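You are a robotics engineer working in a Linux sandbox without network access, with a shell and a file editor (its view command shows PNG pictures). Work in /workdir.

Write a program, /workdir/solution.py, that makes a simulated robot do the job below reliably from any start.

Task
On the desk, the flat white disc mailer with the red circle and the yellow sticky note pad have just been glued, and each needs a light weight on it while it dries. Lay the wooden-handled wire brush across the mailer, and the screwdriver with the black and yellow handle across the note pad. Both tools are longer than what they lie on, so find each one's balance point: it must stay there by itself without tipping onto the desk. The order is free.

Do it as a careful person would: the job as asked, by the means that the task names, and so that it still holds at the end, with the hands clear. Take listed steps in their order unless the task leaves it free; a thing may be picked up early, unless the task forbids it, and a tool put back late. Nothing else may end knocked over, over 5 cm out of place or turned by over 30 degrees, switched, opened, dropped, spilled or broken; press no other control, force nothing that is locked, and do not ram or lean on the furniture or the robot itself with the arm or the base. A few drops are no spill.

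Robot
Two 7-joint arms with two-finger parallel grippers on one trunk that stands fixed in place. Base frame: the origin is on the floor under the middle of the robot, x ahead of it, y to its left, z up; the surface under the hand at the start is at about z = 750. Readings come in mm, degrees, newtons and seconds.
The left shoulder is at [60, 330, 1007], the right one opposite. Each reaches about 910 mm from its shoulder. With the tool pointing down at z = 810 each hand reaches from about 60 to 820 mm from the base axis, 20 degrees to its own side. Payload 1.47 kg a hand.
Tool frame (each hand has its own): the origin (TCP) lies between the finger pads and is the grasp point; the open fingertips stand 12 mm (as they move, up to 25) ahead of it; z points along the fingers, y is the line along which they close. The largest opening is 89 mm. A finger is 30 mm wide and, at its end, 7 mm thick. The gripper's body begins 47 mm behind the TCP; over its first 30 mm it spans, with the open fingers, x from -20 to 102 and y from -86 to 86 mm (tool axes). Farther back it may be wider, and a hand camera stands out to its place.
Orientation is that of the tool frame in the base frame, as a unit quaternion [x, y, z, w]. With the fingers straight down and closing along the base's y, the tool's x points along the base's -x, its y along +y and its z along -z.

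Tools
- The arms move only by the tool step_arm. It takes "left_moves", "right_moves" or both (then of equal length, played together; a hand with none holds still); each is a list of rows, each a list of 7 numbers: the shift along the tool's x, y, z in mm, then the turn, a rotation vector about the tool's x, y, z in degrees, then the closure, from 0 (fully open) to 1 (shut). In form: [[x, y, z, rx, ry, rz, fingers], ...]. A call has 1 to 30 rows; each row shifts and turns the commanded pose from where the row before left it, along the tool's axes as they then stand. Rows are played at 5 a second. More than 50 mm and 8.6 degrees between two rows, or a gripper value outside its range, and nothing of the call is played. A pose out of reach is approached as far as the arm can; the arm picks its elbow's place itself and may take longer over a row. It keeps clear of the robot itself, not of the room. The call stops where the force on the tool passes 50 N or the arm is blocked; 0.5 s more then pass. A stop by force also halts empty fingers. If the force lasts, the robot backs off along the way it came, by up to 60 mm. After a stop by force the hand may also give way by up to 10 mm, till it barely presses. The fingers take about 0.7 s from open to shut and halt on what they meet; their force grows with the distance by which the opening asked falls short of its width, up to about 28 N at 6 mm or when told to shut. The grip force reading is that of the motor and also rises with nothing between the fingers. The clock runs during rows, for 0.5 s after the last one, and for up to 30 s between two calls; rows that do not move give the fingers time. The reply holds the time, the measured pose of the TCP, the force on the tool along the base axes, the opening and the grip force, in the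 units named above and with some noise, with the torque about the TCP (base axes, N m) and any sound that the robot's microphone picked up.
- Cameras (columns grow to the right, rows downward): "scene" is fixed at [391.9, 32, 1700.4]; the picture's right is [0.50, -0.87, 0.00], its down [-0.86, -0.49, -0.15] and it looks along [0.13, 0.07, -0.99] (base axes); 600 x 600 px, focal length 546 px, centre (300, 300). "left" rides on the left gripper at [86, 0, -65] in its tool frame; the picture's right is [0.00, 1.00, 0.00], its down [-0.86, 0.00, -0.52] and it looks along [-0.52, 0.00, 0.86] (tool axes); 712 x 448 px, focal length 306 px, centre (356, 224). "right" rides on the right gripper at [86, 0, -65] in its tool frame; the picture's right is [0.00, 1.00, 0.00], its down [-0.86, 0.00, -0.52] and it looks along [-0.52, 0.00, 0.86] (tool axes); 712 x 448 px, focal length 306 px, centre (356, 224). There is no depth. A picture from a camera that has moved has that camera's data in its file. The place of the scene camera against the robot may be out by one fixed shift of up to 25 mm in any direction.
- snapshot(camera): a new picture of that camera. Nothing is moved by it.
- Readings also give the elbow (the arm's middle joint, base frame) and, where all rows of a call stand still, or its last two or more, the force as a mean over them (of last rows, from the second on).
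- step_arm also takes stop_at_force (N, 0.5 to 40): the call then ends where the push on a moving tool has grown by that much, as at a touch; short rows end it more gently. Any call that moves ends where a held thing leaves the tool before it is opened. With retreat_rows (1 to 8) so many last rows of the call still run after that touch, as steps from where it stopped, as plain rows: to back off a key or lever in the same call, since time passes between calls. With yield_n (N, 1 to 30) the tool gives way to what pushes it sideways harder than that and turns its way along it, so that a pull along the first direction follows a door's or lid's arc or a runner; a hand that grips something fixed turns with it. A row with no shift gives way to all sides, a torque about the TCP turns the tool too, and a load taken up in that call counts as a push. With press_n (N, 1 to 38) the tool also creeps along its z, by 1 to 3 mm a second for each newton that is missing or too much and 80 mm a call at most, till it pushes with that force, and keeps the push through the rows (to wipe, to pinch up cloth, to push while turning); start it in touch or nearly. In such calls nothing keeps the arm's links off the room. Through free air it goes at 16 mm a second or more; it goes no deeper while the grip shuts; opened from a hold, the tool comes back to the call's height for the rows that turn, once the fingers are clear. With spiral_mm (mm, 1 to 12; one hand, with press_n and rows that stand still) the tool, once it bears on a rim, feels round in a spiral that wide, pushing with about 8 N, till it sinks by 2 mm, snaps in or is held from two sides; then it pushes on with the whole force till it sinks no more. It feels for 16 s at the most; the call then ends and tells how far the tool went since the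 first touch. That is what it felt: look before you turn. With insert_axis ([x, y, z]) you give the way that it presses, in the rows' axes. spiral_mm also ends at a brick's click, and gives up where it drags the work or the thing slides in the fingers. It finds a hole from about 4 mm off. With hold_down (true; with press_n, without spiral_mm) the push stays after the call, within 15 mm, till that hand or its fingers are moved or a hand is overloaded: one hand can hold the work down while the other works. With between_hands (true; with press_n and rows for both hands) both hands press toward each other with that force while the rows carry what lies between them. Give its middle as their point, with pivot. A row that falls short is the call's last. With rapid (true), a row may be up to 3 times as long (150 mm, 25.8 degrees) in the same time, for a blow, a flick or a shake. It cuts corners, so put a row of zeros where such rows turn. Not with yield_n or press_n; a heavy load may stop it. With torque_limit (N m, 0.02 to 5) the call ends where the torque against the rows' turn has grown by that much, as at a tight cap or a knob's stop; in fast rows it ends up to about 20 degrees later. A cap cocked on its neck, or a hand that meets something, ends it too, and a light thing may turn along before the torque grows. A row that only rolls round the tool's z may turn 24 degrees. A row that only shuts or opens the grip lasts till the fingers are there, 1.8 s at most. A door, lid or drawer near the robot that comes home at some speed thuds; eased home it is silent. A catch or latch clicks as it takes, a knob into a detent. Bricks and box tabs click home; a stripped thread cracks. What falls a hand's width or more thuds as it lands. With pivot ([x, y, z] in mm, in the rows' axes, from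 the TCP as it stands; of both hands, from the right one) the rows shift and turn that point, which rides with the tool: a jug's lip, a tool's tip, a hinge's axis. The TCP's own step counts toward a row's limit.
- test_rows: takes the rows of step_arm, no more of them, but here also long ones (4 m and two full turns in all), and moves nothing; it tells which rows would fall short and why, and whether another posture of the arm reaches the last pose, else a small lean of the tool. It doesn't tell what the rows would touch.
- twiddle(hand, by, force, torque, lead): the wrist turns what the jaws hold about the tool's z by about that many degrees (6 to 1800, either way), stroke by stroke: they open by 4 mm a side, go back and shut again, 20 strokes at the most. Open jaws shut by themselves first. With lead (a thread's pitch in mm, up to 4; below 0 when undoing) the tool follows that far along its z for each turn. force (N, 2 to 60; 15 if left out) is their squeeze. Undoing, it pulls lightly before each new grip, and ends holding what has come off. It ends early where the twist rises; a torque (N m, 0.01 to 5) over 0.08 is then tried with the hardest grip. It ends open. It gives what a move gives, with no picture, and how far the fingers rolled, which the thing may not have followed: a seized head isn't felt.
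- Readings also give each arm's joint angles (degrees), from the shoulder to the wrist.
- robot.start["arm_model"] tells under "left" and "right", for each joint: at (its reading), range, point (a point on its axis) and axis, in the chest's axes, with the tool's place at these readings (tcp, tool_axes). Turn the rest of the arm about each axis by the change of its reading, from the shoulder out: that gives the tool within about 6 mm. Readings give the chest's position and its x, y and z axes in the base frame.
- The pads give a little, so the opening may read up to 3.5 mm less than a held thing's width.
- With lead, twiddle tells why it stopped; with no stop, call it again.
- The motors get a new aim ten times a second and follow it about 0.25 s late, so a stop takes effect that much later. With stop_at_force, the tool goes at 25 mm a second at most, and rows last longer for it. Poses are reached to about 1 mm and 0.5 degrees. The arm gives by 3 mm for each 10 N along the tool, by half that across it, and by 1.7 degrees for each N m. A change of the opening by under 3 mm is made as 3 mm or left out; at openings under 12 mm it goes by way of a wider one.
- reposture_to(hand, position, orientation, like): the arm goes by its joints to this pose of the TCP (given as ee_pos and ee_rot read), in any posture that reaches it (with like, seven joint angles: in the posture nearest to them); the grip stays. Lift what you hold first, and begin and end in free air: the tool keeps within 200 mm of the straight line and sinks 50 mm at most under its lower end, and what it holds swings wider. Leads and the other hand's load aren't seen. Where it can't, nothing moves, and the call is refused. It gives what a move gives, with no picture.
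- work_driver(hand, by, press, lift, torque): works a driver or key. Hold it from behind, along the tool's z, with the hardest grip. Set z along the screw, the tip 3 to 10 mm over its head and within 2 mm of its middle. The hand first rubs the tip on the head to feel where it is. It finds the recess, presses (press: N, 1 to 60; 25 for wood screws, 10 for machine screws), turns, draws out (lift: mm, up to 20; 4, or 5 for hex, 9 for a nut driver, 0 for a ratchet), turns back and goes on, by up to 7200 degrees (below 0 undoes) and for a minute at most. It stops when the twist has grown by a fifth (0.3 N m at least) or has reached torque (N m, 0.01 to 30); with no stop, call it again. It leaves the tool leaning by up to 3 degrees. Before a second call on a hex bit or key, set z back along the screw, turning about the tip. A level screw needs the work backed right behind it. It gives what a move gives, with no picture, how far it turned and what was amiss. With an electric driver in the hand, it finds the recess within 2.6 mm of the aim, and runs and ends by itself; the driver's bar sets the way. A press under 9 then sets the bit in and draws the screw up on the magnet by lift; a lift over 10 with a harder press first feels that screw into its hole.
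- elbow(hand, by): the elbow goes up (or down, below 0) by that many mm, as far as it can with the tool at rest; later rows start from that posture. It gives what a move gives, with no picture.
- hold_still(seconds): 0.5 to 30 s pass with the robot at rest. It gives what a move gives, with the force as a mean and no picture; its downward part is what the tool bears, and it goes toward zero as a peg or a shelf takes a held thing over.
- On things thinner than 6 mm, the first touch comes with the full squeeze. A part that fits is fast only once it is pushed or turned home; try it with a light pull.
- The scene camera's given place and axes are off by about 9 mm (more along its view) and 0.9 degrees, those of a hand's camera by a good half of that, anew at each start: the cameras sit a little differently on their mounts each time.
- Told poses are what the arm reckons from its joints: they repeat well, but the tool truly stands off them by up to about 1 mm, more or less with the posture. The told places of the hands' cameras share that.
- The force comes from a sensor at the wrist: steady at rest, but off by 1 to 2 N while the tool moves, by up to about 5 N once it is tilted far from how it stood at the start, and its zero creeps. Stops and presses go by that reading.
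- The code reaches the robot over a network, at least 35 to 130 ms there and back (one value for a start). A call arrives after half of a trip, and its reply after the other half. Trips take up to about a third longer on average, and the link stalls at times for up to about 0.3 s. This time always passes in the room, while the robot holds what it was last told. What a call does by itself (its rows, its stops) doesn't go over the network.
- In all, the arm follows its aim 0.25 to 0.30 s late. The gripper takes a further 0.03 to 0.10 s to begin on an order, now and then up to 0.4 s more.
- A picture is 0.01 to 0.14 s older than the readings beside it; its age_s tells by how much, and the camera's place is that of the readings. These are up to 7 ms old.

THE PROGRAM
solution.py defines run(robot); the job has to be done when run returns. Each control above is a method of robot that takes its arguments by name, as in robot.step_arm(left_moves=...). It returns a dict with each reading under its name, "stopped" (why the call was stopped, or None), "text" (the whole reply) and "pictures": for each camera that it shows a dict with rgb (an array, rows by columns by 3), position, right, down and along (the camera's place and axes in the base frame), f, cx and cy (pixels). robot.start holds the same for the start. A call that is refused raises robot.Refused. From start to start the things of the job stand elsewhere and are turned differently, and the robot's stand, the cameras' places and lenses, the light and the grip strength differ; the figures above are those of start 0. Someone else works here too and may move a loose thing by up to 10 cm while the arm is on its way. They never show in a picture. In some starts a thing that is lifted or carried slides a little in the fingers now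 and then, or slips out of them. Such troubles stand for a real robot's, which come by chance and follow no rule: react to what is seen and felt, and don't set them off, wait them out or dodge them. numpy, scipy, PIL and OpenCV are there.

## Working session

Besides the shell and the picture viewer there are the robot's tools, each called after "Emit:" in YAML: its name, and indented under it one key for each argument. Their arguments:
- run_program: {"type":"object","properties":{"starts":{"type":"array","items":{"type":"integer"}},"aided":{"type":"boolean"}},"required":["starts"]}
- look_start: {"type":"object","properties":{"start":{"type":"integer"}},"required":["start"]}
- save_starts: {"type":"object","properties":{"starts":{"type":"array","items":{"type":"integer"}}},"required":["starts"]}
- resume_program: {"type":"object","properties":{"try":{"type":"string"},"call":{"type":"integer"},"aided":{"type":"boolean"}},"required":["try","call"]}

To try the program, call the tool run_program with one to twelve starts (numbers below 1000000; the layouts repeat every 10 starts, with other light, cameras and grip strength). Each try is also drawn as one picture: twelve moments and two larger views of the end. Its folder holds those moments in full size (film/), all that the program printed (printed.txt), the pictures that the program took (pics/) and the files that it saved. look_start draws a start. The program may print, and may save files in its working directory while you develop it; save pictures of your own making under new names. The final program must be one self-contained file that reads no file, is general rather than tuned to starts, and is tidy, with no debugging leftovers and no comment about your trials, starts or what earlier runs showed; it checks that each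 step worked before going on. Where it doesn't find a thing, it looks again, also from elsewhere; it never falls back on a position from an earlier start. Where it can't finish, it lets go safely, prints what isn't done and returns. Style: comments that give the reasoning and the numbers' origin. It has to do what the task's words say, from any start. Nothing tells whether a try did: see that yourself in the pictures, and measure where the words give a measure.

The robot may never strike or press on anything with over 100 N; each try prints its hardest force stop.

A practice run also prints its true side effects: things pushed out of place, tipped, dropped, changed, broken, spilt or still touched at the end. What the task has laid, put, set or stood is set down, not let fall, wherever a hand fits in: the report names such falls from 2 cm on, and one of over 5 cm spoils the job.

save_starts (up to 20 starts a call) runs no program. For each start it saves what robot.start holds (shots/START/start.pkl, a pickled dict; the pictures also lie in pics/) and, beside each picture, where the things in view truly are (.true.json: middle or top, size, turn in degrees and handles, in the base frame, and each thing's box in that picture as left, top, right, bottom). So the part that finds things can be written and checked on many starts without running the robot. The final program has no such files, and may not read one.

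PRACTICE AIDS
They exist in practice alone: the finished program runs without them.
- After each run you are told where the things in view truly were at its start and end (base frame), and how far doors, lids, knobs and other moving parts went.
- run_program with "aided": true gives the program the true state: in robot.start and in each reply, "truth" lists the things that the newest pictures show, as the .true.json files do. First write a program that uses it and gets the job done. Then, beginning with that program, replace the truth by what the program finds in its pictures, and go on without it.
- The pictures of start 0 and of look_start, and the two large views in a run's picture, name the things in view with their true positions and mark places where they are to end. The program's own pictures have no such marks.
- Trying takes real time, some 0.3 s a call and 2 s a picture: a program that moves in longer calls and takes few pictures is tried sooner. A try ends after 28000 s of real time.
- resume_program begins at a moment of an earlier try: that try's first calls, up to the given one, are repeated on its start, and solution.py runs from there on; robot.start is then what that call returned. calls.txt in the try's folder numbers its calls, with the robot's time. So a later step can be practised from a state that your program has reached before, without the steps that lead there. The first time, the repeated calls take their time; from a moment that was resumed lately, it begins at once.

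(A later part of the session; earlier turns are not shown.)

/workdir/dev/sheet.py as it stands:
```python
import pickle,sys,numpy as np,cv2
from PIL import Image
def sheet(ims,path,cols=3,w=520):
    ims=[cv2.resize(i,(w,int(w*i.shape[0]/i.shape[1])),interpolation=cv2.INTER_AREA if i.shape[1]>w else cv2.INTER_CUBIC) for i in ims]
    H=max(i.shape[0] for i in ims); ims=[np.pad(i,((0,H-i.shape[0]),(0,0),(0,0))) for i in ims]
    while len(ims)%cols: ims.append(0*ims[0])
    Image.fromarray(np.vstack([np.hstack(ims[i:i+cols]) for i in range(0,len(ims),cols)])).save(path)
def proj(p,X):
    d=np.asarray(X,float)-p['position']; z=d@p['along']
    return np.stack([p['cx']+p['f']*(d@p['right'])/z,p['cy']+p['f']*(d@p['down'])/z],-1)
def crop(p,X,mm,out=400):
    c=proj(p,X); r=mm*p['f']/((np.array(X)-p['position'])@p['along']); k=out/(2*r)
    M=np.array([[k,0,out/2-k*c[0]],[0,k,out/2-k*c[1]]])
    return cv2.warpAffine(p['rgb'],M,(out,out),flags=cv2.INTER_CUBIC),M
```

View /tmp/e.png

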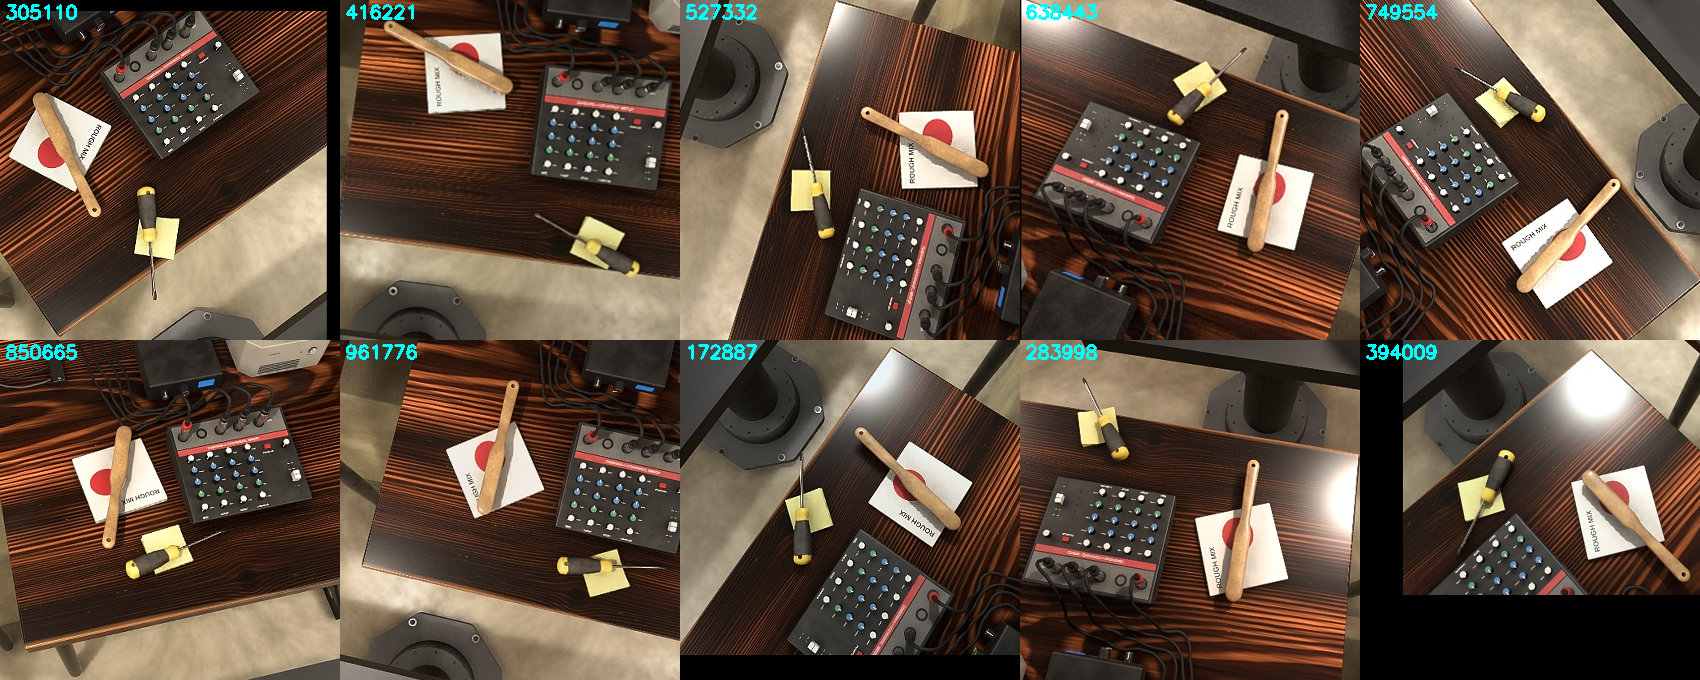

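```bash
cd /workdir && for s in 850665 283998 527332; do echo "== $s"; ls runs/037_start$s runs/037_start$s/pics | grep -v json | tr '\n' ' '; echo; cut -c1-170 runs/037_start$s/calls.txt | head -80; done; cat dev/pics.py
```

```text
== 850665
runs/037_start850665: calls.txt film film.png pics printed.txt solution.py  runs/037_start850665/pics: 000_left.png 000_right.png 000_scene.png 004_left.png 007_right.png 008_scene.png 012_right.png 016_scene.png 020_right.png 022_right.png 026_right.png 034_left.png 038_left.png 041_left.png 046_left.png 048_left.png 050_left.png 053_left.png 055_left.png 063_scene.png 067_left.png 070_left.png 074_left.png 076_left.png 081_left.png 084_left.png 086_left.png 088_left.png 090_left.png 093_left.png 100_scene.png 104_left.png 106_left.png 110_left.png 112_left.png 117_left.png 119_left.png 121_left.png 123_left.png 125_left.png 128_left.png 131_left.png 137_left.png 141_scene.png 145_left.png 147_left.png 149_left.png 154_left.png 156_left.png 158_left.png 168_scene.png 171_left.png 174_left.png 176_left.png 180_left.png 182_left.png 185_left.png 187_left.png 189_left.png 192_left.png 194_left.png 196_left.png 198_left.png 203_left.png 208_left.png 212_scene.png 
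1 2.0 s step_arm
2 5.4 s reposture_to
3 5.5 s snapshot
4 7.7 s step_arm
5 10.0 s reposture_to
6 10.1 s snapshot
7 11.4 s snapshot
8 15.5 s reposture_to
9 18.5 s step_arm
10 18.6 s snapshot
11 21.5 s step_arm
12 24.2 s reposture_to
13 24.3 s snapshot
14 32.4 s reposture_to
15 34.0 s step_arm
16 34.1 s snapshot
17 36.6 s step_arm
18 36.7 s snapshot
19 40.2 s step_arm
20 43.6 s step_arm
21 43.7 s snapshot
22 48.4 s step_arm
23 50.9 s reposture_to
24 53.6 s reposture_to
25 55.8 s step_arm
26 58.0 s step_arm
27 58.1 s snapshot
28 61.6 s step_arm
29 63.2 s step_arm
30 63.2 s snapshot
31 66.9 s step_arm
32 67.0 s snapshot
33 69.3 s step_arm
34 72.5 s step_arm
35 73.7 s step_arm
36 73.8 s snapshot
37 75.8 s step_arm
38 75.8 s snapshot
39 77.4 s step_arm
40 77.5 s snapshot
41 79.0 s step_arm
42 79.1 s snapshot
43 80.7 s step_arm
44 80.8 s snapshot
45 82.7 s step_arm
46 83.7 s step_arm
47 86.1 s step_arm
48 88.1 s step_arm
49 90.6 s reposture_to
50 90.7 s snapshot
51 99.8 s reposture_to
52 102.0 s step_arm
53 102.0 s snapshot
54 105.5 s step_arm
55 105.5 s snapshot
56 108.9 s step_arm
57 111.1 s step_arm
58 111.2 s snapshot
59 114.7 s step_arm
60 114.8 s snapshot
61 117.4 s step_arm
62 120.4 s step_arm
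63 121.6 s step_arm
64 121.7 s snapshot
65 123.6 s step_arm
66 123.7 s snapshot
67 125.2 s step_arm
68 125.3 s snapshot
69 126.9 s step_arm
70 127.0 s snapshot
71 128.6 s step_arm
72 128.7 s snapshot
73 130.2 s step_arm
74 130.3 s snapshot
75 132.2 s step_arm
76 133.2 s step_arm
77 135.6 s step_arm
78 137.8 s step_arm
79 140.3 s reposture_to
80 140.4 s snapshot
== 283998
runs/037_start283998: calls.txt film film.png pics printed.txt solution.py  runs/037_start283998/pics: 000_left.png 000_right.png 000_scene.png 002_left.png 005_right.png 006_scene.png 010_right.png 014_scene.png 018_right.png 021_right.png 025_right.png 027_right.png 031_right.png 034_right.png 039_right.png 047_scene.png 051_right.png 054_right.png 058_right.png 060_right.png 065_right.png 068_right.png 070_right.png 072_right.png 074_right.png 077_right.png 079_right.png 081_right.png 083_right.png 086_right.png 088_right.png 090_right.png 092_right.png 095_right.png 097_right.png 099_right.png 101_right.png 105_right.png 111_right.png 115_scene.png 119_left.png 121_left.png 123_left.png 128_left.png 130_left.png 132_left.png 135_left.png 137_left.png 139_left.png 141_left.png 143_left.png 145_left.png 148_left.png 151_left.png 157_left.png 161_scene.png 
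1 2.2 s reposture_to
2 2.4 s snapshot
3 6.2 s reposture_to
4 6.3 s snapshot
5 7.8 s snapshot
6 11.2 s reposture_to
7 13.7 s step_arm
8 13.8 s snapshot
9 17.1 s step_arm
10 19.7 s reposture_to
11 19.8 s snapshot
12 28.5 s reposture_to
13 31.1 s step_arm
14 31.2 s snapshot
15 34.1 s step_arm
16 34.2 s snapshot
17 37.6 s step_arm
18 41.6 s step_arm
19 41.7 s snapshot
20 45.7 s step_arm
21 45.8 s snapshot
22 49.4 s step_arm
23 51.0 s step_arm
24 51.2 s snapshot
25 55.5 s step_arm
26 55.6 s snapshot
27 58.0 s step_arm
28 61.3 s step_arm
29 62.8 s step_arm
30 62.9 s snapshot
31 64.8 s step_arm
32 65.9 s step_arm
33 67.0 s step_arm
34 70.2 s step_arm
35 72.8 s reposture_to
36 72.9 s snapshot
37 82.3 s reposture_to
38 84.9 s step_arm
39 85.0 s snapshot
40 87.6 s step_arm
41 87.7 s snapshot
42 91.3 s step_arm
43 95.5 s step_arm
44 95.7 s snapshot
45 99.7 s step_arm
46 99.8 s snapshot
47 102.2 s step_arm
48 105.5 s step_arm
49 106.8 s step_arm
50 106.9 s snapshot
51 108.8 s step_arm
52 108.9 s snapshot
53 110.7 s step_arm
54 110.8 s snapshot
55 112.4 s step_arm
56 112.5 s snapshot
57 114.2 s step_arm
58 114.3 s snapshot
59 116.0 s step_arm
60 116.0 s snapshot
61 117.5 s step_arm
62 117.6 s snapshot
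63 119.1 s step_arm
64 119.2 s snapshot
65 120.6 s step_arm
66 120.7 s snapshot
67 122.4 s step_arm
68 122.5 s snapshot
69 124.1 s step_arm
70 124.2 s snapshot
71 125.8 s step_arm
72 126.0 s snapshot
73 127.4 s step_arm
74 127.5 s snapshot
75 129.1 s step_arm
76 129.2 s snapshot
77 130.8 s step_arm
78 131.0 s snapshot
79 132.6 s step_arm
80 132.7 s snapshot
== 527332
runs/037_start527332: calls.txt film film.png pics printed.txt solution.py  runs/037_start527332/pics: 000_left.png 000_right.png 000_scene.png 003_left.png 007_right.png 008_scene.png 012_right.png 016_scene.png 020_left.png 023_left.png 027_left.png 029_left.png 033_left.png 036_left.png 041_left.png 043_left.png 046_left.png 048_left.png 050_left.png 053_left.png 055_left.png 058_left.png 060_left.png 062_left.png 065_left.png 067_left.png 069_left.png 072_left.png 074_left.png 078_left.png 084_left.png 088_scene.png 092_left.png 095_left.png 097_left.png 102_left.png 104_left.png 107_left.png 109_left.png 111_left.png 113_left.png 115_left.png 118_left.png 120_left.png 122_left.png 124_left.png 128_left.png 133_left.png 137_scene.png 
1 1.5 s step_arm
2 3.6 s reposture_to
3 3.8 s snapshot
4 6.1 s step_arm
5 8.7 s reposture_to
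6 8.9 s snapshot
7 10.0 s snapshot
8 13.4 s reposture_to
9 15.9 s step_arm
10 16.0 s snapshot
11 19.1 s step_arm
12 21.7 s reposture_to
13 21.8 s snapshot
14 29.9 s reposture_to
15 32.7 s step_arm
16 32.8 s snapshot
17 35.4 s step_arm
18 35.5 s snapshot
19 39.2 s step_arm
20 42.3 s step_arm
21 42.4 s snapshot
22 46.1 s step_arm
23 46.2 s snapshot
24 49.4 s step_arm
25 51.1 s step_arm
26 51.2 s snapshot
27 55.0 s step_arm
28 55.2 s snapshot
29 57.9 s step_arm
30 61.2 s step_arm
31 62.8 s step_arm
32 63.0 s snapshot
33 65.0 s step_arm
34 65.2 s snapshot
35 66.8 s step_arm
36 66.9 s snapshot
37 68.5 s step_arm
38 68.7 s snapshot
39 70.2 s step_arm
40 70.3 s snapshot
41 72.0 s step_arm
42 72.1 s snapshot
43 74.4 s step_arm
44 74.5 s snapshot
45 78.6 s step_arm
46 78.7 s snapshot
47 80.3 s step_arm
48 80.5 s snapshot
49 82.1 s step_arm
50 82.2 s snapshot
51 83.9 s step_arm
52 84.0 s snapshot
53 85.7 s step_arm
54 85.8 s snapshot
55 87.5 s step_arm
56 87.6 s snapshot
57 89.3 s step_arm
58 89.4 s snapshot
59 91.1 s step_arm
60 91.2 s snapshot
61 96.0 s step_arm
62 97.1 s step_arm
63 97.2 s snapshot
64 98.7 s step_arm
65 101.1 s step_arm
66 103.4 s step_arm
67 105.0 s step_arm
68 105.2 s snapshot
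69 110.2 s step_arm
70 112.8 s reposture_to
71 112.9 s snapshot
72 121.3 s reposture_to
73 124.0 s step_arm
74 124.1 s snapshot
75 128.0 s step_arm
76 128.2 s snapshot
77 132.2 s step_arm
78 132.3 s snapshot
79 137.8 s step_arm
80 140.8 s step_arm
import sys,glob; sys.path.insert(0,'/workdir/dev')
from sheet import *
d=glob.glob('/workdir/runs/'+sys.argv[1])[0]; ims=[]
for i in sys.argv[2].split(','):
    f=glob.glob(f'{d}/pics/{int(i):03d}_*.png')[0]
    im=np.array(Image.open(f).convert('RGB')); cv2.putText(im,i,(5,18),0,0.6,(0,255,255),1); ims.append(im)
sheet(ims,'/tmp/s.png',int(sys.argv[3]) if len(sys.argv)>3 else 2,int(sys.argv[4]) if len(sys.argv)>4 else 520)
```

```bash
cd /workdir && wc solution.py && sed -n 1,420p solution.py
```

```text
 1157  7371 57292 solution.py
"""Lay the screwdriver across the sticky note pad and the wire brush across the disc mailer.

Each thing is a small 3-D model whose outline is fitted to the pictures: the scene camera tells
roughly where it is, a hand camera exactly. A tool is gripped near its balance point, carried
low, set down by touch with that point over its base, and looked at again once it is free.
Things may be moved or slip, so each is looked at just before the hand commits to it, and a job
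that goes wrong begins anew from what is then seen.

Lengths are in mm, angles in degrees, forces in N; places are in the base frame unless noted.
"""
from collections import namedtuple
from dataclasses import dataclass, replace
from functools import cache
from itertools import islice, product

import cv2
import numpy as np
from scipy.spatial import ConvexHull
from scipy.spatial.transform import Rotation

DESK = 750.0
WORK_AREA = ((240, -560), (960, 330))  # corners of the part of the desk that the hands reach
UP = np.array([0.0, 0.0, 1.0])
DOWN = np.diag([1.0, -1.0, -1.0])  # the rotation of a hand that points down with its camera ahead
OPEN = 89.0  # the fingers' largest opening
SIDES = {"left": 1, "right": -1}


class Trouble(Exception):
    """A step did not work; the job has to be looked at anew."""


def rot_z(degrees):
    c, s = np.cos(np.radians(degrees)), np.sin(np.radians(degrees))
    return np.array([[c, -s, 0], [s, c, 0], [0, 0, 1]])


def wrap(degrees):
    return (degrees + 180) % 360 - 180


def ramp(x, zero, one):
    return np.clip((x - zero) / (one - zero), 0, 1)


def grid(*reaches):
    """All combinations of nine even steps within each of the reaches."""
    steps = np.meshgrid(*[np.linspace(-reach, reach, 9) for reach in reaches])
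    return np.stack(steps, -1).reshape(-1, len(reaches))


# ---------------------------------------------------------------------------------------------
# Models. Sizes are measured on the things. A model's origin is under its middle, z is up, and a
# tool's x runs from its handle to its working end.

# A convex piece. One without colour only takes up room; a higher layer is drawn over a lower.
Part = namedtuple("Part", "colour points layer", defaults=[0])


@dataclass(eq=False)
class Shape:
    name: str
    parts: list
    twins: tuple = (0,)        # turns about `middle` that only its exact outline tells apart
    middle: tuple = (0, 0, 0)  # the middle of what shows well in a picture
    top: float = 0             # of a base: the height of the face that bears the tool
    balance: float = 0         # of a tool: the x at which it tips over an edge
    grips: tuple = ()          # of a tool: (x, width, cost) of places with parallel sides; the
                               # cost grows as its weight pries more at the fingers there


def box(xs, ys, zs):
    return np.array(list(product(xs, ys, zs)), float)


def circle(radius):
    angles = np.radians(np.arange(0, 360, 15))
    return radius * np.c_[np.cos(angles), np.sin(angles)]


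def oval_bar(*profile):
    """A piece of the screwdriver from (x, half width) pairs; it is 31 high where 34 wide."""
    return np.array([(x, y, 15.5 + 0.91 * z) for x, radius in profile for y, z in circle(radius)])


def wooden_bar(*profile):
    """A piece of the brush from (x, half width) pairs: 14 thick and bevelled, on 20 mm bristles,
    with the handle rising by 6 more."""
    section = ((2, 20), (0, 22), (0, 31), (3, 34))
    return np.vstack([box([x], (bevel - half, half - bevel), [z + np.interp(x, (-137, -12, 9), (6, 2, 0))])
                      for x, half in profile for bevel, z in section])


def fallen(brush, roll, width):
    """The brush on its side or back, as it may lie after a slip; its handle is then that wide."""
    turn = Rotation.from_euler("x", roll, degrees=True)
    rolled = [turn.apply(part.points - 29 * UP) for part in brush.parts]  # about the handle's axis
    parts = [Part(part.colour or "steel", points - np.vstack(rolled)[:, 2].min() * UP, 0 if part.colour else 1)
             for part, points in zip(brush.parts, rolled)]
    return replace(brush, parts=parts, grips=((-20, width, 0), (-55, width, 10)))


# The steel shaft outweighs most of the handle, so the screwdriver balances at its collar.
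SCREWDRIVER = Shape("screwdriver", [
    Part("yellow", oval_bar((-108, 4), (-106.5, 9), (-104, 13), (-100, 16), (-95, 17), (-89, 17))),
    Part("black", oval_bar((-89, 17), (-48, 16), (-38, 14.5), (-26, 12.5))),
    Part("yellow", oval_bar((-26, 12.5), (-9, 13), (-4, 11.5), (-2, 7))),
    Part(None, oval_bar((-2, 3), (107, 3)))],
    twins=(0, 180), middle=(-55, 0, 0), balance=-12, grips=((-42, 33, 0), (-80, 33, 45), (60, 6, 55)))

# The brush stands on its bristles, and their steel draws its balance point into the head.
BRUSH = Shape("wire brush", [
    Part("wood", wooden_bar((-137, 4), (-133, 9.5), (-126, 12), (-60, 11), (-12, 9.5))),
    Part("wood", wooden_bar((-12, 9.5), (9, 14.5), (18, 15), (116, 15), (125, 11.5), (130, 5))),
    Part(None, box((10, 120), (-11, 11), (0, 20)), -1)],
    twins=(0, 180), balance=35, grips=((35, 30, 0), (-25, 21, 18), (-55, 21, 27), (-85, 22, 36)))
FALLEN_BRUSHES = [fallen(BRUSH, 85, 14), fallen(BRUSH, -85, 14), fallen(BRUSH, 180, 21)]

MAILER = Shape("disc mailer", [
    Part("white", box((-75, 75), (-75, 75), (0, 12))),
    Part("white", box((-75, 75), (-75, 75), [12]), 1),
    Part("red", np.array([(26 + x, y, 12) for x, y in circle(31)]), 2)], top=12)

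# The pad's top sheet, as (y, lift): stuck down along +y, and curled up stiffly toward -y, with its
# +x corner the higher one.
SHEET = ((38, 0), (7, 0), (-7, 1.3), (-19, 4.4), (-36, 12))
PAD = Shape("note pad", [Part("paper", box((-38, 38), (-38, 38), (0, 6)))] + [
    Part("paper", np.array([(x, y, 6 + lift * (1 + x / 130)) for x in (-38, 38) for y, lift in strip]), 1)
    for strip in zip(SHEET, SHEET[1:])], twins=(0, 90, 180, 270), top=6)

# The mixer is wired in place, so its red stripe locates all that stays put: its body with the
# knobs, its plugs, the top of the high desk on the left, and this desk's front and left edges.
MIXER = Shape("mixer", [
    Part("red", box((-7, 7), (-114, 114), [45]), 1),
    Part(None, box((-144, 61), (-118, 118), (0, 55))),
    Part(None, box((15, 110), (-100, 112), (0, 140))),
    Part(None, box((-140, 400), (547, 900), (170, 205)))], middle=(-90, 0, 0))
DESK_FRONT, DESK_LEFT = -300, 475

BASES = {SCREWDRIVER: PAD, BRUSH: MAILER}


@dataclass(eq=False)
class Thing:
    """A shape at a place, and how well (0 to 1) a picture bears that out."""
    shape: Shape
    position: np.ndarray
    yaw: float
    score: float = 0.0

    @classmethod
    def pinned(cls, shape, local, place, yaw):
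        """The shape with its own point `local` at `place`."""
        return cls(shape, place - rot_z(yaw) @ local, yaw)

    def at(self, local):
        return self.position + np.asarray(local, float) @ rot_z(self.yaw).T

    def local(self, place):
        return (place - self.position) @ rot_z(self.yaw)

    def balance_point(self):
        return self.at((self.shape.balance, 0, 0))

    def parts(self):
        return [part._replace(points=self.at(part.points)) for part in self.shape.parts]


def finger_parts(position, rotation, opening):
    """Both fingers: 30 x 7 mm plates with round corners, and the links behind them."""
    tip = np.interp(opening, (0, 33, 67, OPEN), (24, 23, 18, 12))  # they swing forward to shut
    parts = []
    for side in (-1, 1):
        def span(near, far):
            return side * (opening / 2 + np.array([near, far]))
        plate = np.vstack([box((-x, x), span(0, 7), [tip - z])
                           for x, z in ((11, 0), (13.8, 1.2), (15, 4), (15, 44))])
        rib = box((-10, 10), span(5, 14), (tip - 12, tip - 60))
        link = box((-14, 14), span(0, 45), (tip - 38, tip - 70))
        parts += [Part(colour, position + points @ rotation.T)
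                  for colour, points in (("black", plate), (None, rib), (None, link))]
    return parts


# ---------------------------------------------------------------------------------------------
# Seeing

# Ranges of the tint, log(red / green) and log(green / blue), and of green. The tint doesn't depend
# on the light's strength; the ranges reach from direct light to the warmer shade, and 0.04 beyond.
COLOURS = {
    "paper": ((-0.08, 0.14), (0.30, 0.75), (45, 255)),
    "white": ((-0.06, 0.16), (-0.05, 0.19), (80, 255)),
    "red": ((0.40, 2.0), (-0.12, 0.17), (5, 255)),
    "yellow": ((0.05, 0.32), (0.54, 1.5), (35, 255)),
    "black": ((-0.03, 0.18), (0.0, 0.20), (10, 130)),
    "steel": ((-0.03, 0.25), (0.0, 0.20), (10, 255)),
    "wood": ((0.17, 0.37), (0.26, 0.48), (60, 255))}
FINGER_TINT = (0.097, 0.125)  # of the parked fingers, as a mean over many cameras

# Scores: a thing in plain view reaches 0.3 to 0.7, grain and glare on the desk stay near 0.1.
FOUND, PLAIN = 0.22, 0.38


def grown(mask, radius):
    return cv2.dilate(mask, cv2.getStructuringElement(cv2.MORPH_ELLIPSE, (2 * radius + 1,) * 2))


def sample(image, pixels):
    return cv2.remap(image, np.float32(pixels), None, cv2.INTER_LINEAR)


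class View:
    """A picture with its camera, which sits `shift` off its told place and adds `cast` to every
    tint. `clear` is 1 where nothing known stands in the way."""

    def __init__(self, picture, shift=0.0, cast=0.0):
        self.position = np.asarray(picture["position"], float) + shift
        self.axes = np.array([picture[key] for key in ("right", "down", "along")], float)
        self.f = picture["f"]
        self.centre = np.array([picture["cx"], picture["cy"]]) - 0.5
        self.rgb = cv2.GaussianBlur(np.float32(picture["rgb"]), (0, 0), 0.8)
        # Edges are judged against the brightness around them, so that they count in shade too.
        self.light = cv2.blur(cv2.dilate(self.rgb.max(2), np.ones((11, 11))), (5, 5))
        self.burnt = ramp(self.rgb[..., 1], 190, 245)  # overexposure pales every tint, the cast too
        self.tint = -np.diff(np.log(self.rgb + 10)) - cast * (1 - self.burnt[..., None])
        self.clear = np.ones(self.rgb.shape[:2], np.float32)
        self.likenesses = {}

    def project(self, points):
        local = (points - self.position) @ self.axes.T
        return self.centre + self.f * local[..., :2] / np.maximum(local[..., 2:], 5)

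    def scale(self, point):
        """Pixels per mm at that point."""
        return self.f / np.linalg.norm(point - self.position)

    def hull(self, points):
        pixels = np.float32(self.project(points))
        order = cv2.convexHull(pixels, returnPoints=False)[:, 0]
        return points[order], pixels[order]

    def mask(self, parts):
        mask = np.zeros(self.clear.shape, np.uint8)
        for part in parts:
            cv2.fillConvexPoly(mask, np.int32(np.round(self.hull(part.points)[1])), 1)
        return mask

    def hide(self, parts):
        self.clear[grown(self.mask(parts), 4) > 0] = 0

    def likeness(self, colour):
        """For each pixel, how well (0 to 1) it matches the colour."""
        if colour not in self.likenesses:
            (a0, a1), (b0, b1), (g0, g1) = COLOURS[colour]
            a, b, green, paling = self.tint[..., 0], self.tint[..., 1], self.rgb[..., 1], 0.15 * self.burnt
            a0, b0 = a0 - paling, b0 - paling
            if colour == "paper":  # it may turn plain white, but is then less red than the floor
                b0 = b0 + paling * np.interp(a, (0.02, 0.06), (-1, 1))
            self.likenesses[colour] = np.float32(
                ramp(a, a0 - 0.08, a0) * ramp(a, a1 + 0.08, a1)
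                * ramp(b, b0 - 0.1, b0) * ramp(b, b1 + 0.1, b1)
                * ramp(green, 0.6 * g0, g0) * ramp(green, 1.3 * g1, g1))
            if colour == "steel":  # wires are speckled, unlike the other grey things
                shade = np.log(green + 10)
                speckle = cv2.GaussianBlur(np.abs(shade - cv2.GaussianBlur(shade, (0, 0), 1.5)), (0, 0), 2)
                self.likenesses[colour] *= ramp(speckle, 0, 0.05)
        return self.likenesses[colour]

    def contrast(self, pixels, offsets):
        """The change of colour across each pixel, as a share of the brightness there."""
        step = sample(self.rgb, pixels + offsets) - sample(self.rgb, pixels - offsets)
        return np.abs(step).mean(-1) / (sample(self.light, pixels) + 25)

    def silhouette(self, pixels, normals, span):
        """How much each pixel lies on the outline of something black before a lighter ground. An
        edge with more than a finger's brightness (about 70) inside it counts against that."""
        inner, outer, deep = (sample(self.rgb[..., 1], pixels + side * normals) for side in (-span, span, -4))
        return np.tanh(3 * np.log((outer + 10) / (inner + 10))) - ramp(deep, 70, 130)


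def outline(view, parts, spacing=3.0):
    """Points on the parts' visible outline, with their outward normals in the picture."""
    hulls = [view.hull(part.points) for part in parts]
    points, normals, colours = [], [], []
    for part, (corners, pixels) in zip(parts, hulls):
        if part.colour in (None, "steel"):  # bristles have no sharp edge
            continue
        # A neighbour hides the outline, except for the seam on top where the colour changes.
        covers = [(hull[1], np.inf if other.colour in (None, part.colour) else other.points[:, 2].mean() + 4)
                  for other, hull in zip(parts, hulls) if other is not part and other.layer >= part.layer]
        sides, drawn = np.roll(corners, -1, 0) - corners, np.roll(pixels, -1, 0) - pixels
        lengths = np.linalg.norm(sides, axis=1)
        ends = np.cumsum(lengths)
        along = np.arange(spacing / 2, ends[-1], spacing)
        k = np.searchsorted(ends, along)
        spots = corners[k] + sides[k] * (1 - (ends[k] - along) / lengths[k])[:, None]
        outward = drawn[k, ::-1] * (1, -1) / (np.linalg.norm(drawn[k], axis=1)[:, None] + 1e-9)
        for spot, normal, beside in zip(spots, outward, view.project(spots) + outward):
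            if all(spot[2] > seam or cv2.pointPolygonTest(cover, beside.tolist(), False) < 0
                   for cover, seam in covers):
                points.append(spot)
                normals.append(normal)
                colours.append(part.colour)
    return np.array(points), np.array(normals), np.array(colours)


def edge_evidence(view, pixels, normals, colours, span):
    """For rows of outline pixels: how much each lies on an edge that runs its way and has its
    colour inside, and whether it can be seen at all."""
    across = span * normals
    along = across[:, ::-1] * (1, -1)
    strength = np.maximum(view.contrast(pixels, across) - view.contrast(pixels, along) / 2, 0)
    strength /= strength + 0.15  # saturates, so that a few harsh edges can't outvote the rest
    inner, outer = pixels - across - normals, pixels + across + normals
    for colour in set(colours):
        own, likeness = colours == colour, view.likeness(colour)
        strength[:, own] *= ((0.4 + 0.6 * sample(likeness, inner[:, own]))
                             * (1 - 0.3 * sample(likeness, outer[:, own])))
    seen = sample(view.clear, inner) * sample(view.clear, outer) > 0.99
    return strength * seen, seen


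def agreement(view, thing):
    """How well the thing's outline and colours agree with the picture, from 0 to 1."""
    parts = thing.parts()
    points, normals, colours = outline(view, parts)
    span = max(1.5, view.scale(thing.position))
    strength, seen = edge_evidence(view, view.project(points[None]), normals, colours, span)
    edges = strength.sum() / max(seen.sum(), 0.55 * seen.size)  # a mere glimpse proves little
    shares, covered = [], view.clear == 0
    doubt = 30 * view.scale(thing.position) ** 2  # a colour counts once 30 square mm of it show
    for colour in dict.fromkeys(part.colour for part in reversed(parts) if part.colour):
        area = (view.mask([part for part in parts if part.colour == colour]) > 0) & ~covered
        covered |= area
        shares.append(view.likeness(colour)[area].sum() / (area.sum() + doubt))
    return float(edges * np.mean(shares))


def refine(view, thing):
    """Shift and turn the thing, in ever finer steps, till its outline lies on the picture's edges."""
    radius = max(np.abs(part.points).max() for part in thing.shape.parts if part.colour)
    for reach in (6, 2.5, 0.8):
        steps = grid(reach, reach, np.degrees(reach / radius))
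        turns = Rotation.from_euler("z", steps[:, 2:], degrees=True).as_matrix()
        places = thing.position + steps * (1, 1, 0)
        points, normals, colours = outline(view, thing.parts())
        moved = (points - thing.position) @ turns.transpose(0, 2, 1) + places[:, None]
        span = max(1.2, 0.3 * reach * view.scale(thing.position))
        strength, seen = edge_evidence(view, view.project(moved), normals, colours, span)
        # Hidden points count as middling, and of equal fits the nearest wins.
        best = np.argmax(np.where(seen, strength, 0.25).mean(1) - 1e-4 * np.abs(steps).sum(1))
        thing = Thing(thing.shape, places[best], wrap(thing.yaw + steps[best, 2]))
    return replace(thing, score=agreement(view, thing))


def rough_matches(view, shape, area, floor, cell=3.0):
    """The places in the area where the shape's colours, seen from above, match, the best first."""
    parts = [part for part in shape.parts if part.colour]
    corners = np.vstack([part.points for part in parts])
    half = int(np.linalg.norm(corners[:, :2], axis=1).max() / cell) + 6
    xs, ys = (np.arange(low - half * cell, high + half * cell, cell) for low, high in zip(*area))
    heights = np.full((len(ys), len(xs)), floor + corners[:, 2].mean())
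    pixels = view.project(np.stack([*np.meshgrid(xs, ys), heights], -1))
    colours = list(dict.fromkeys(part.colour for part in parts))
    # What can't be seen is 0, between a match (0.6) and a mismatch (-0.4).
    plans = [sample((view.likeness(colour) - 0.4) * view.clear, pixels) for colour in colours]
    yaws = np.arange(0.0, 90 if shape is PAD else 360, 6)
    scores = np.zeros((len(yaws), len(ys), len(xs)), np.float32)
    for score, yaw in zip(scores, yaws):
        labels = np.zeros((2 * half + 1,) * 2, np.uint8)
        for part in parts:
            cells = np.int32(np.round((part.points @ rot_z(yaw).T)[:, :2] / cell + half))
            cv2.fillConvexPoly(labels, cv2.convexHull(cells), colours.index(part.colour) + 1)
        for label, (colour, plan) in enumerate(zip(colours, plans), 1):
            inside = np.float32(labels == label)
            around = grown(inside, 4) - inside
            kernel = inside / inside.sum() - around / around.sum()
            weight = 0.4 if colour == "black" else 1  # black says little on a dark desk
            score += weight * cv2.filter2D(plan, -1, kernel, borderType=cv2.BORDER_CONSTANT)
    scores = scores[:, half:-half, half:-half]
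    best = scores.max(0)
    for _ in range(12):
        row, column = np.unravel_index(best.argmax(), best.shape)
        place = np.array([xs[column + half], ys[row + half], floor])
        yield Thing(shape, place, yaws[scores[:, row, column].argmax()])
        cv2.circle(best, (int(column), int(row)), int(40 / cell), -9, -1)


def twins(thing):
    middle = thing.shape.middle
    return [Thing.pinned(thing.shape, middle, thing.at(middle), thing.yaw + turn)
            for turn in thing.shape.twins]


def turned_like(thing, earlier):
    return min(twins(thing), key=lambda twin: abs(wrap(twin.yaw - earlier.yaw)))


def same_place(thing, earlier, within=8):
    """Whether two sightings agree, by default to twice a hand camera's error. A degree counts as
    1.6 mm, about as at a tool's end."""
    shift, turn = np.linalg.norm(thing.position - earlier.position), abs(wrap(thing.yaw - earlier.yaw))
    return max(shift, 1.6 * turn) < within


def find(view, shape, hint=None, plausible=bool, least=FOUND):
    """The shape's best fit with a score above `least`, or None. With a hint, only the desk around
    that is searched: 100 mm that it may have been moved, and 40 for the cameras' errors."""
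    area = (hint.position[:2] - 140, hint.position[:2] + 140) if hint else WORK_AREA
    floor = hint.position[2] if hint else DESK

    def guesses(model, count):
        return list(islice(filter(plausible, rough_matches(view, model, area, floor)), count))

    def best_fit(roughs):
        if shape is PAD:  # most views don't show which side is curled: that stays as it is known
            roughs = [turned_like(rough, hint or rough) for rough in roughs]
        else:
            roughs = [twin for rough in roughs for twin in twins(rough)]
        fits = [refine(view, rough) for rough in roughs]
```

```bash
cd /workdir && python3 dev/pics.py 037_start850665 55,67,93,104 2 600 && cp /tmp/s.png /tmp/s1.png && python3 dev/pics.py 037_start283998 39,51 2 600 && cp /tmp/s.png /tmp/s2.png && python3 dev/pics.py 037_start527332 74,78,84,92 2 712 && cp /tmp/s.png /tmp/s3.png; ls runs/037_start527332/film
```

```text
00_0s.png
01_16s.png
02_22s.png
03_42s.png
04_61s.png
05_72s.png
06_89s.png
07_101s.png
08_121s.png
09_146s.png
10_167s.png
11_184s.png
```

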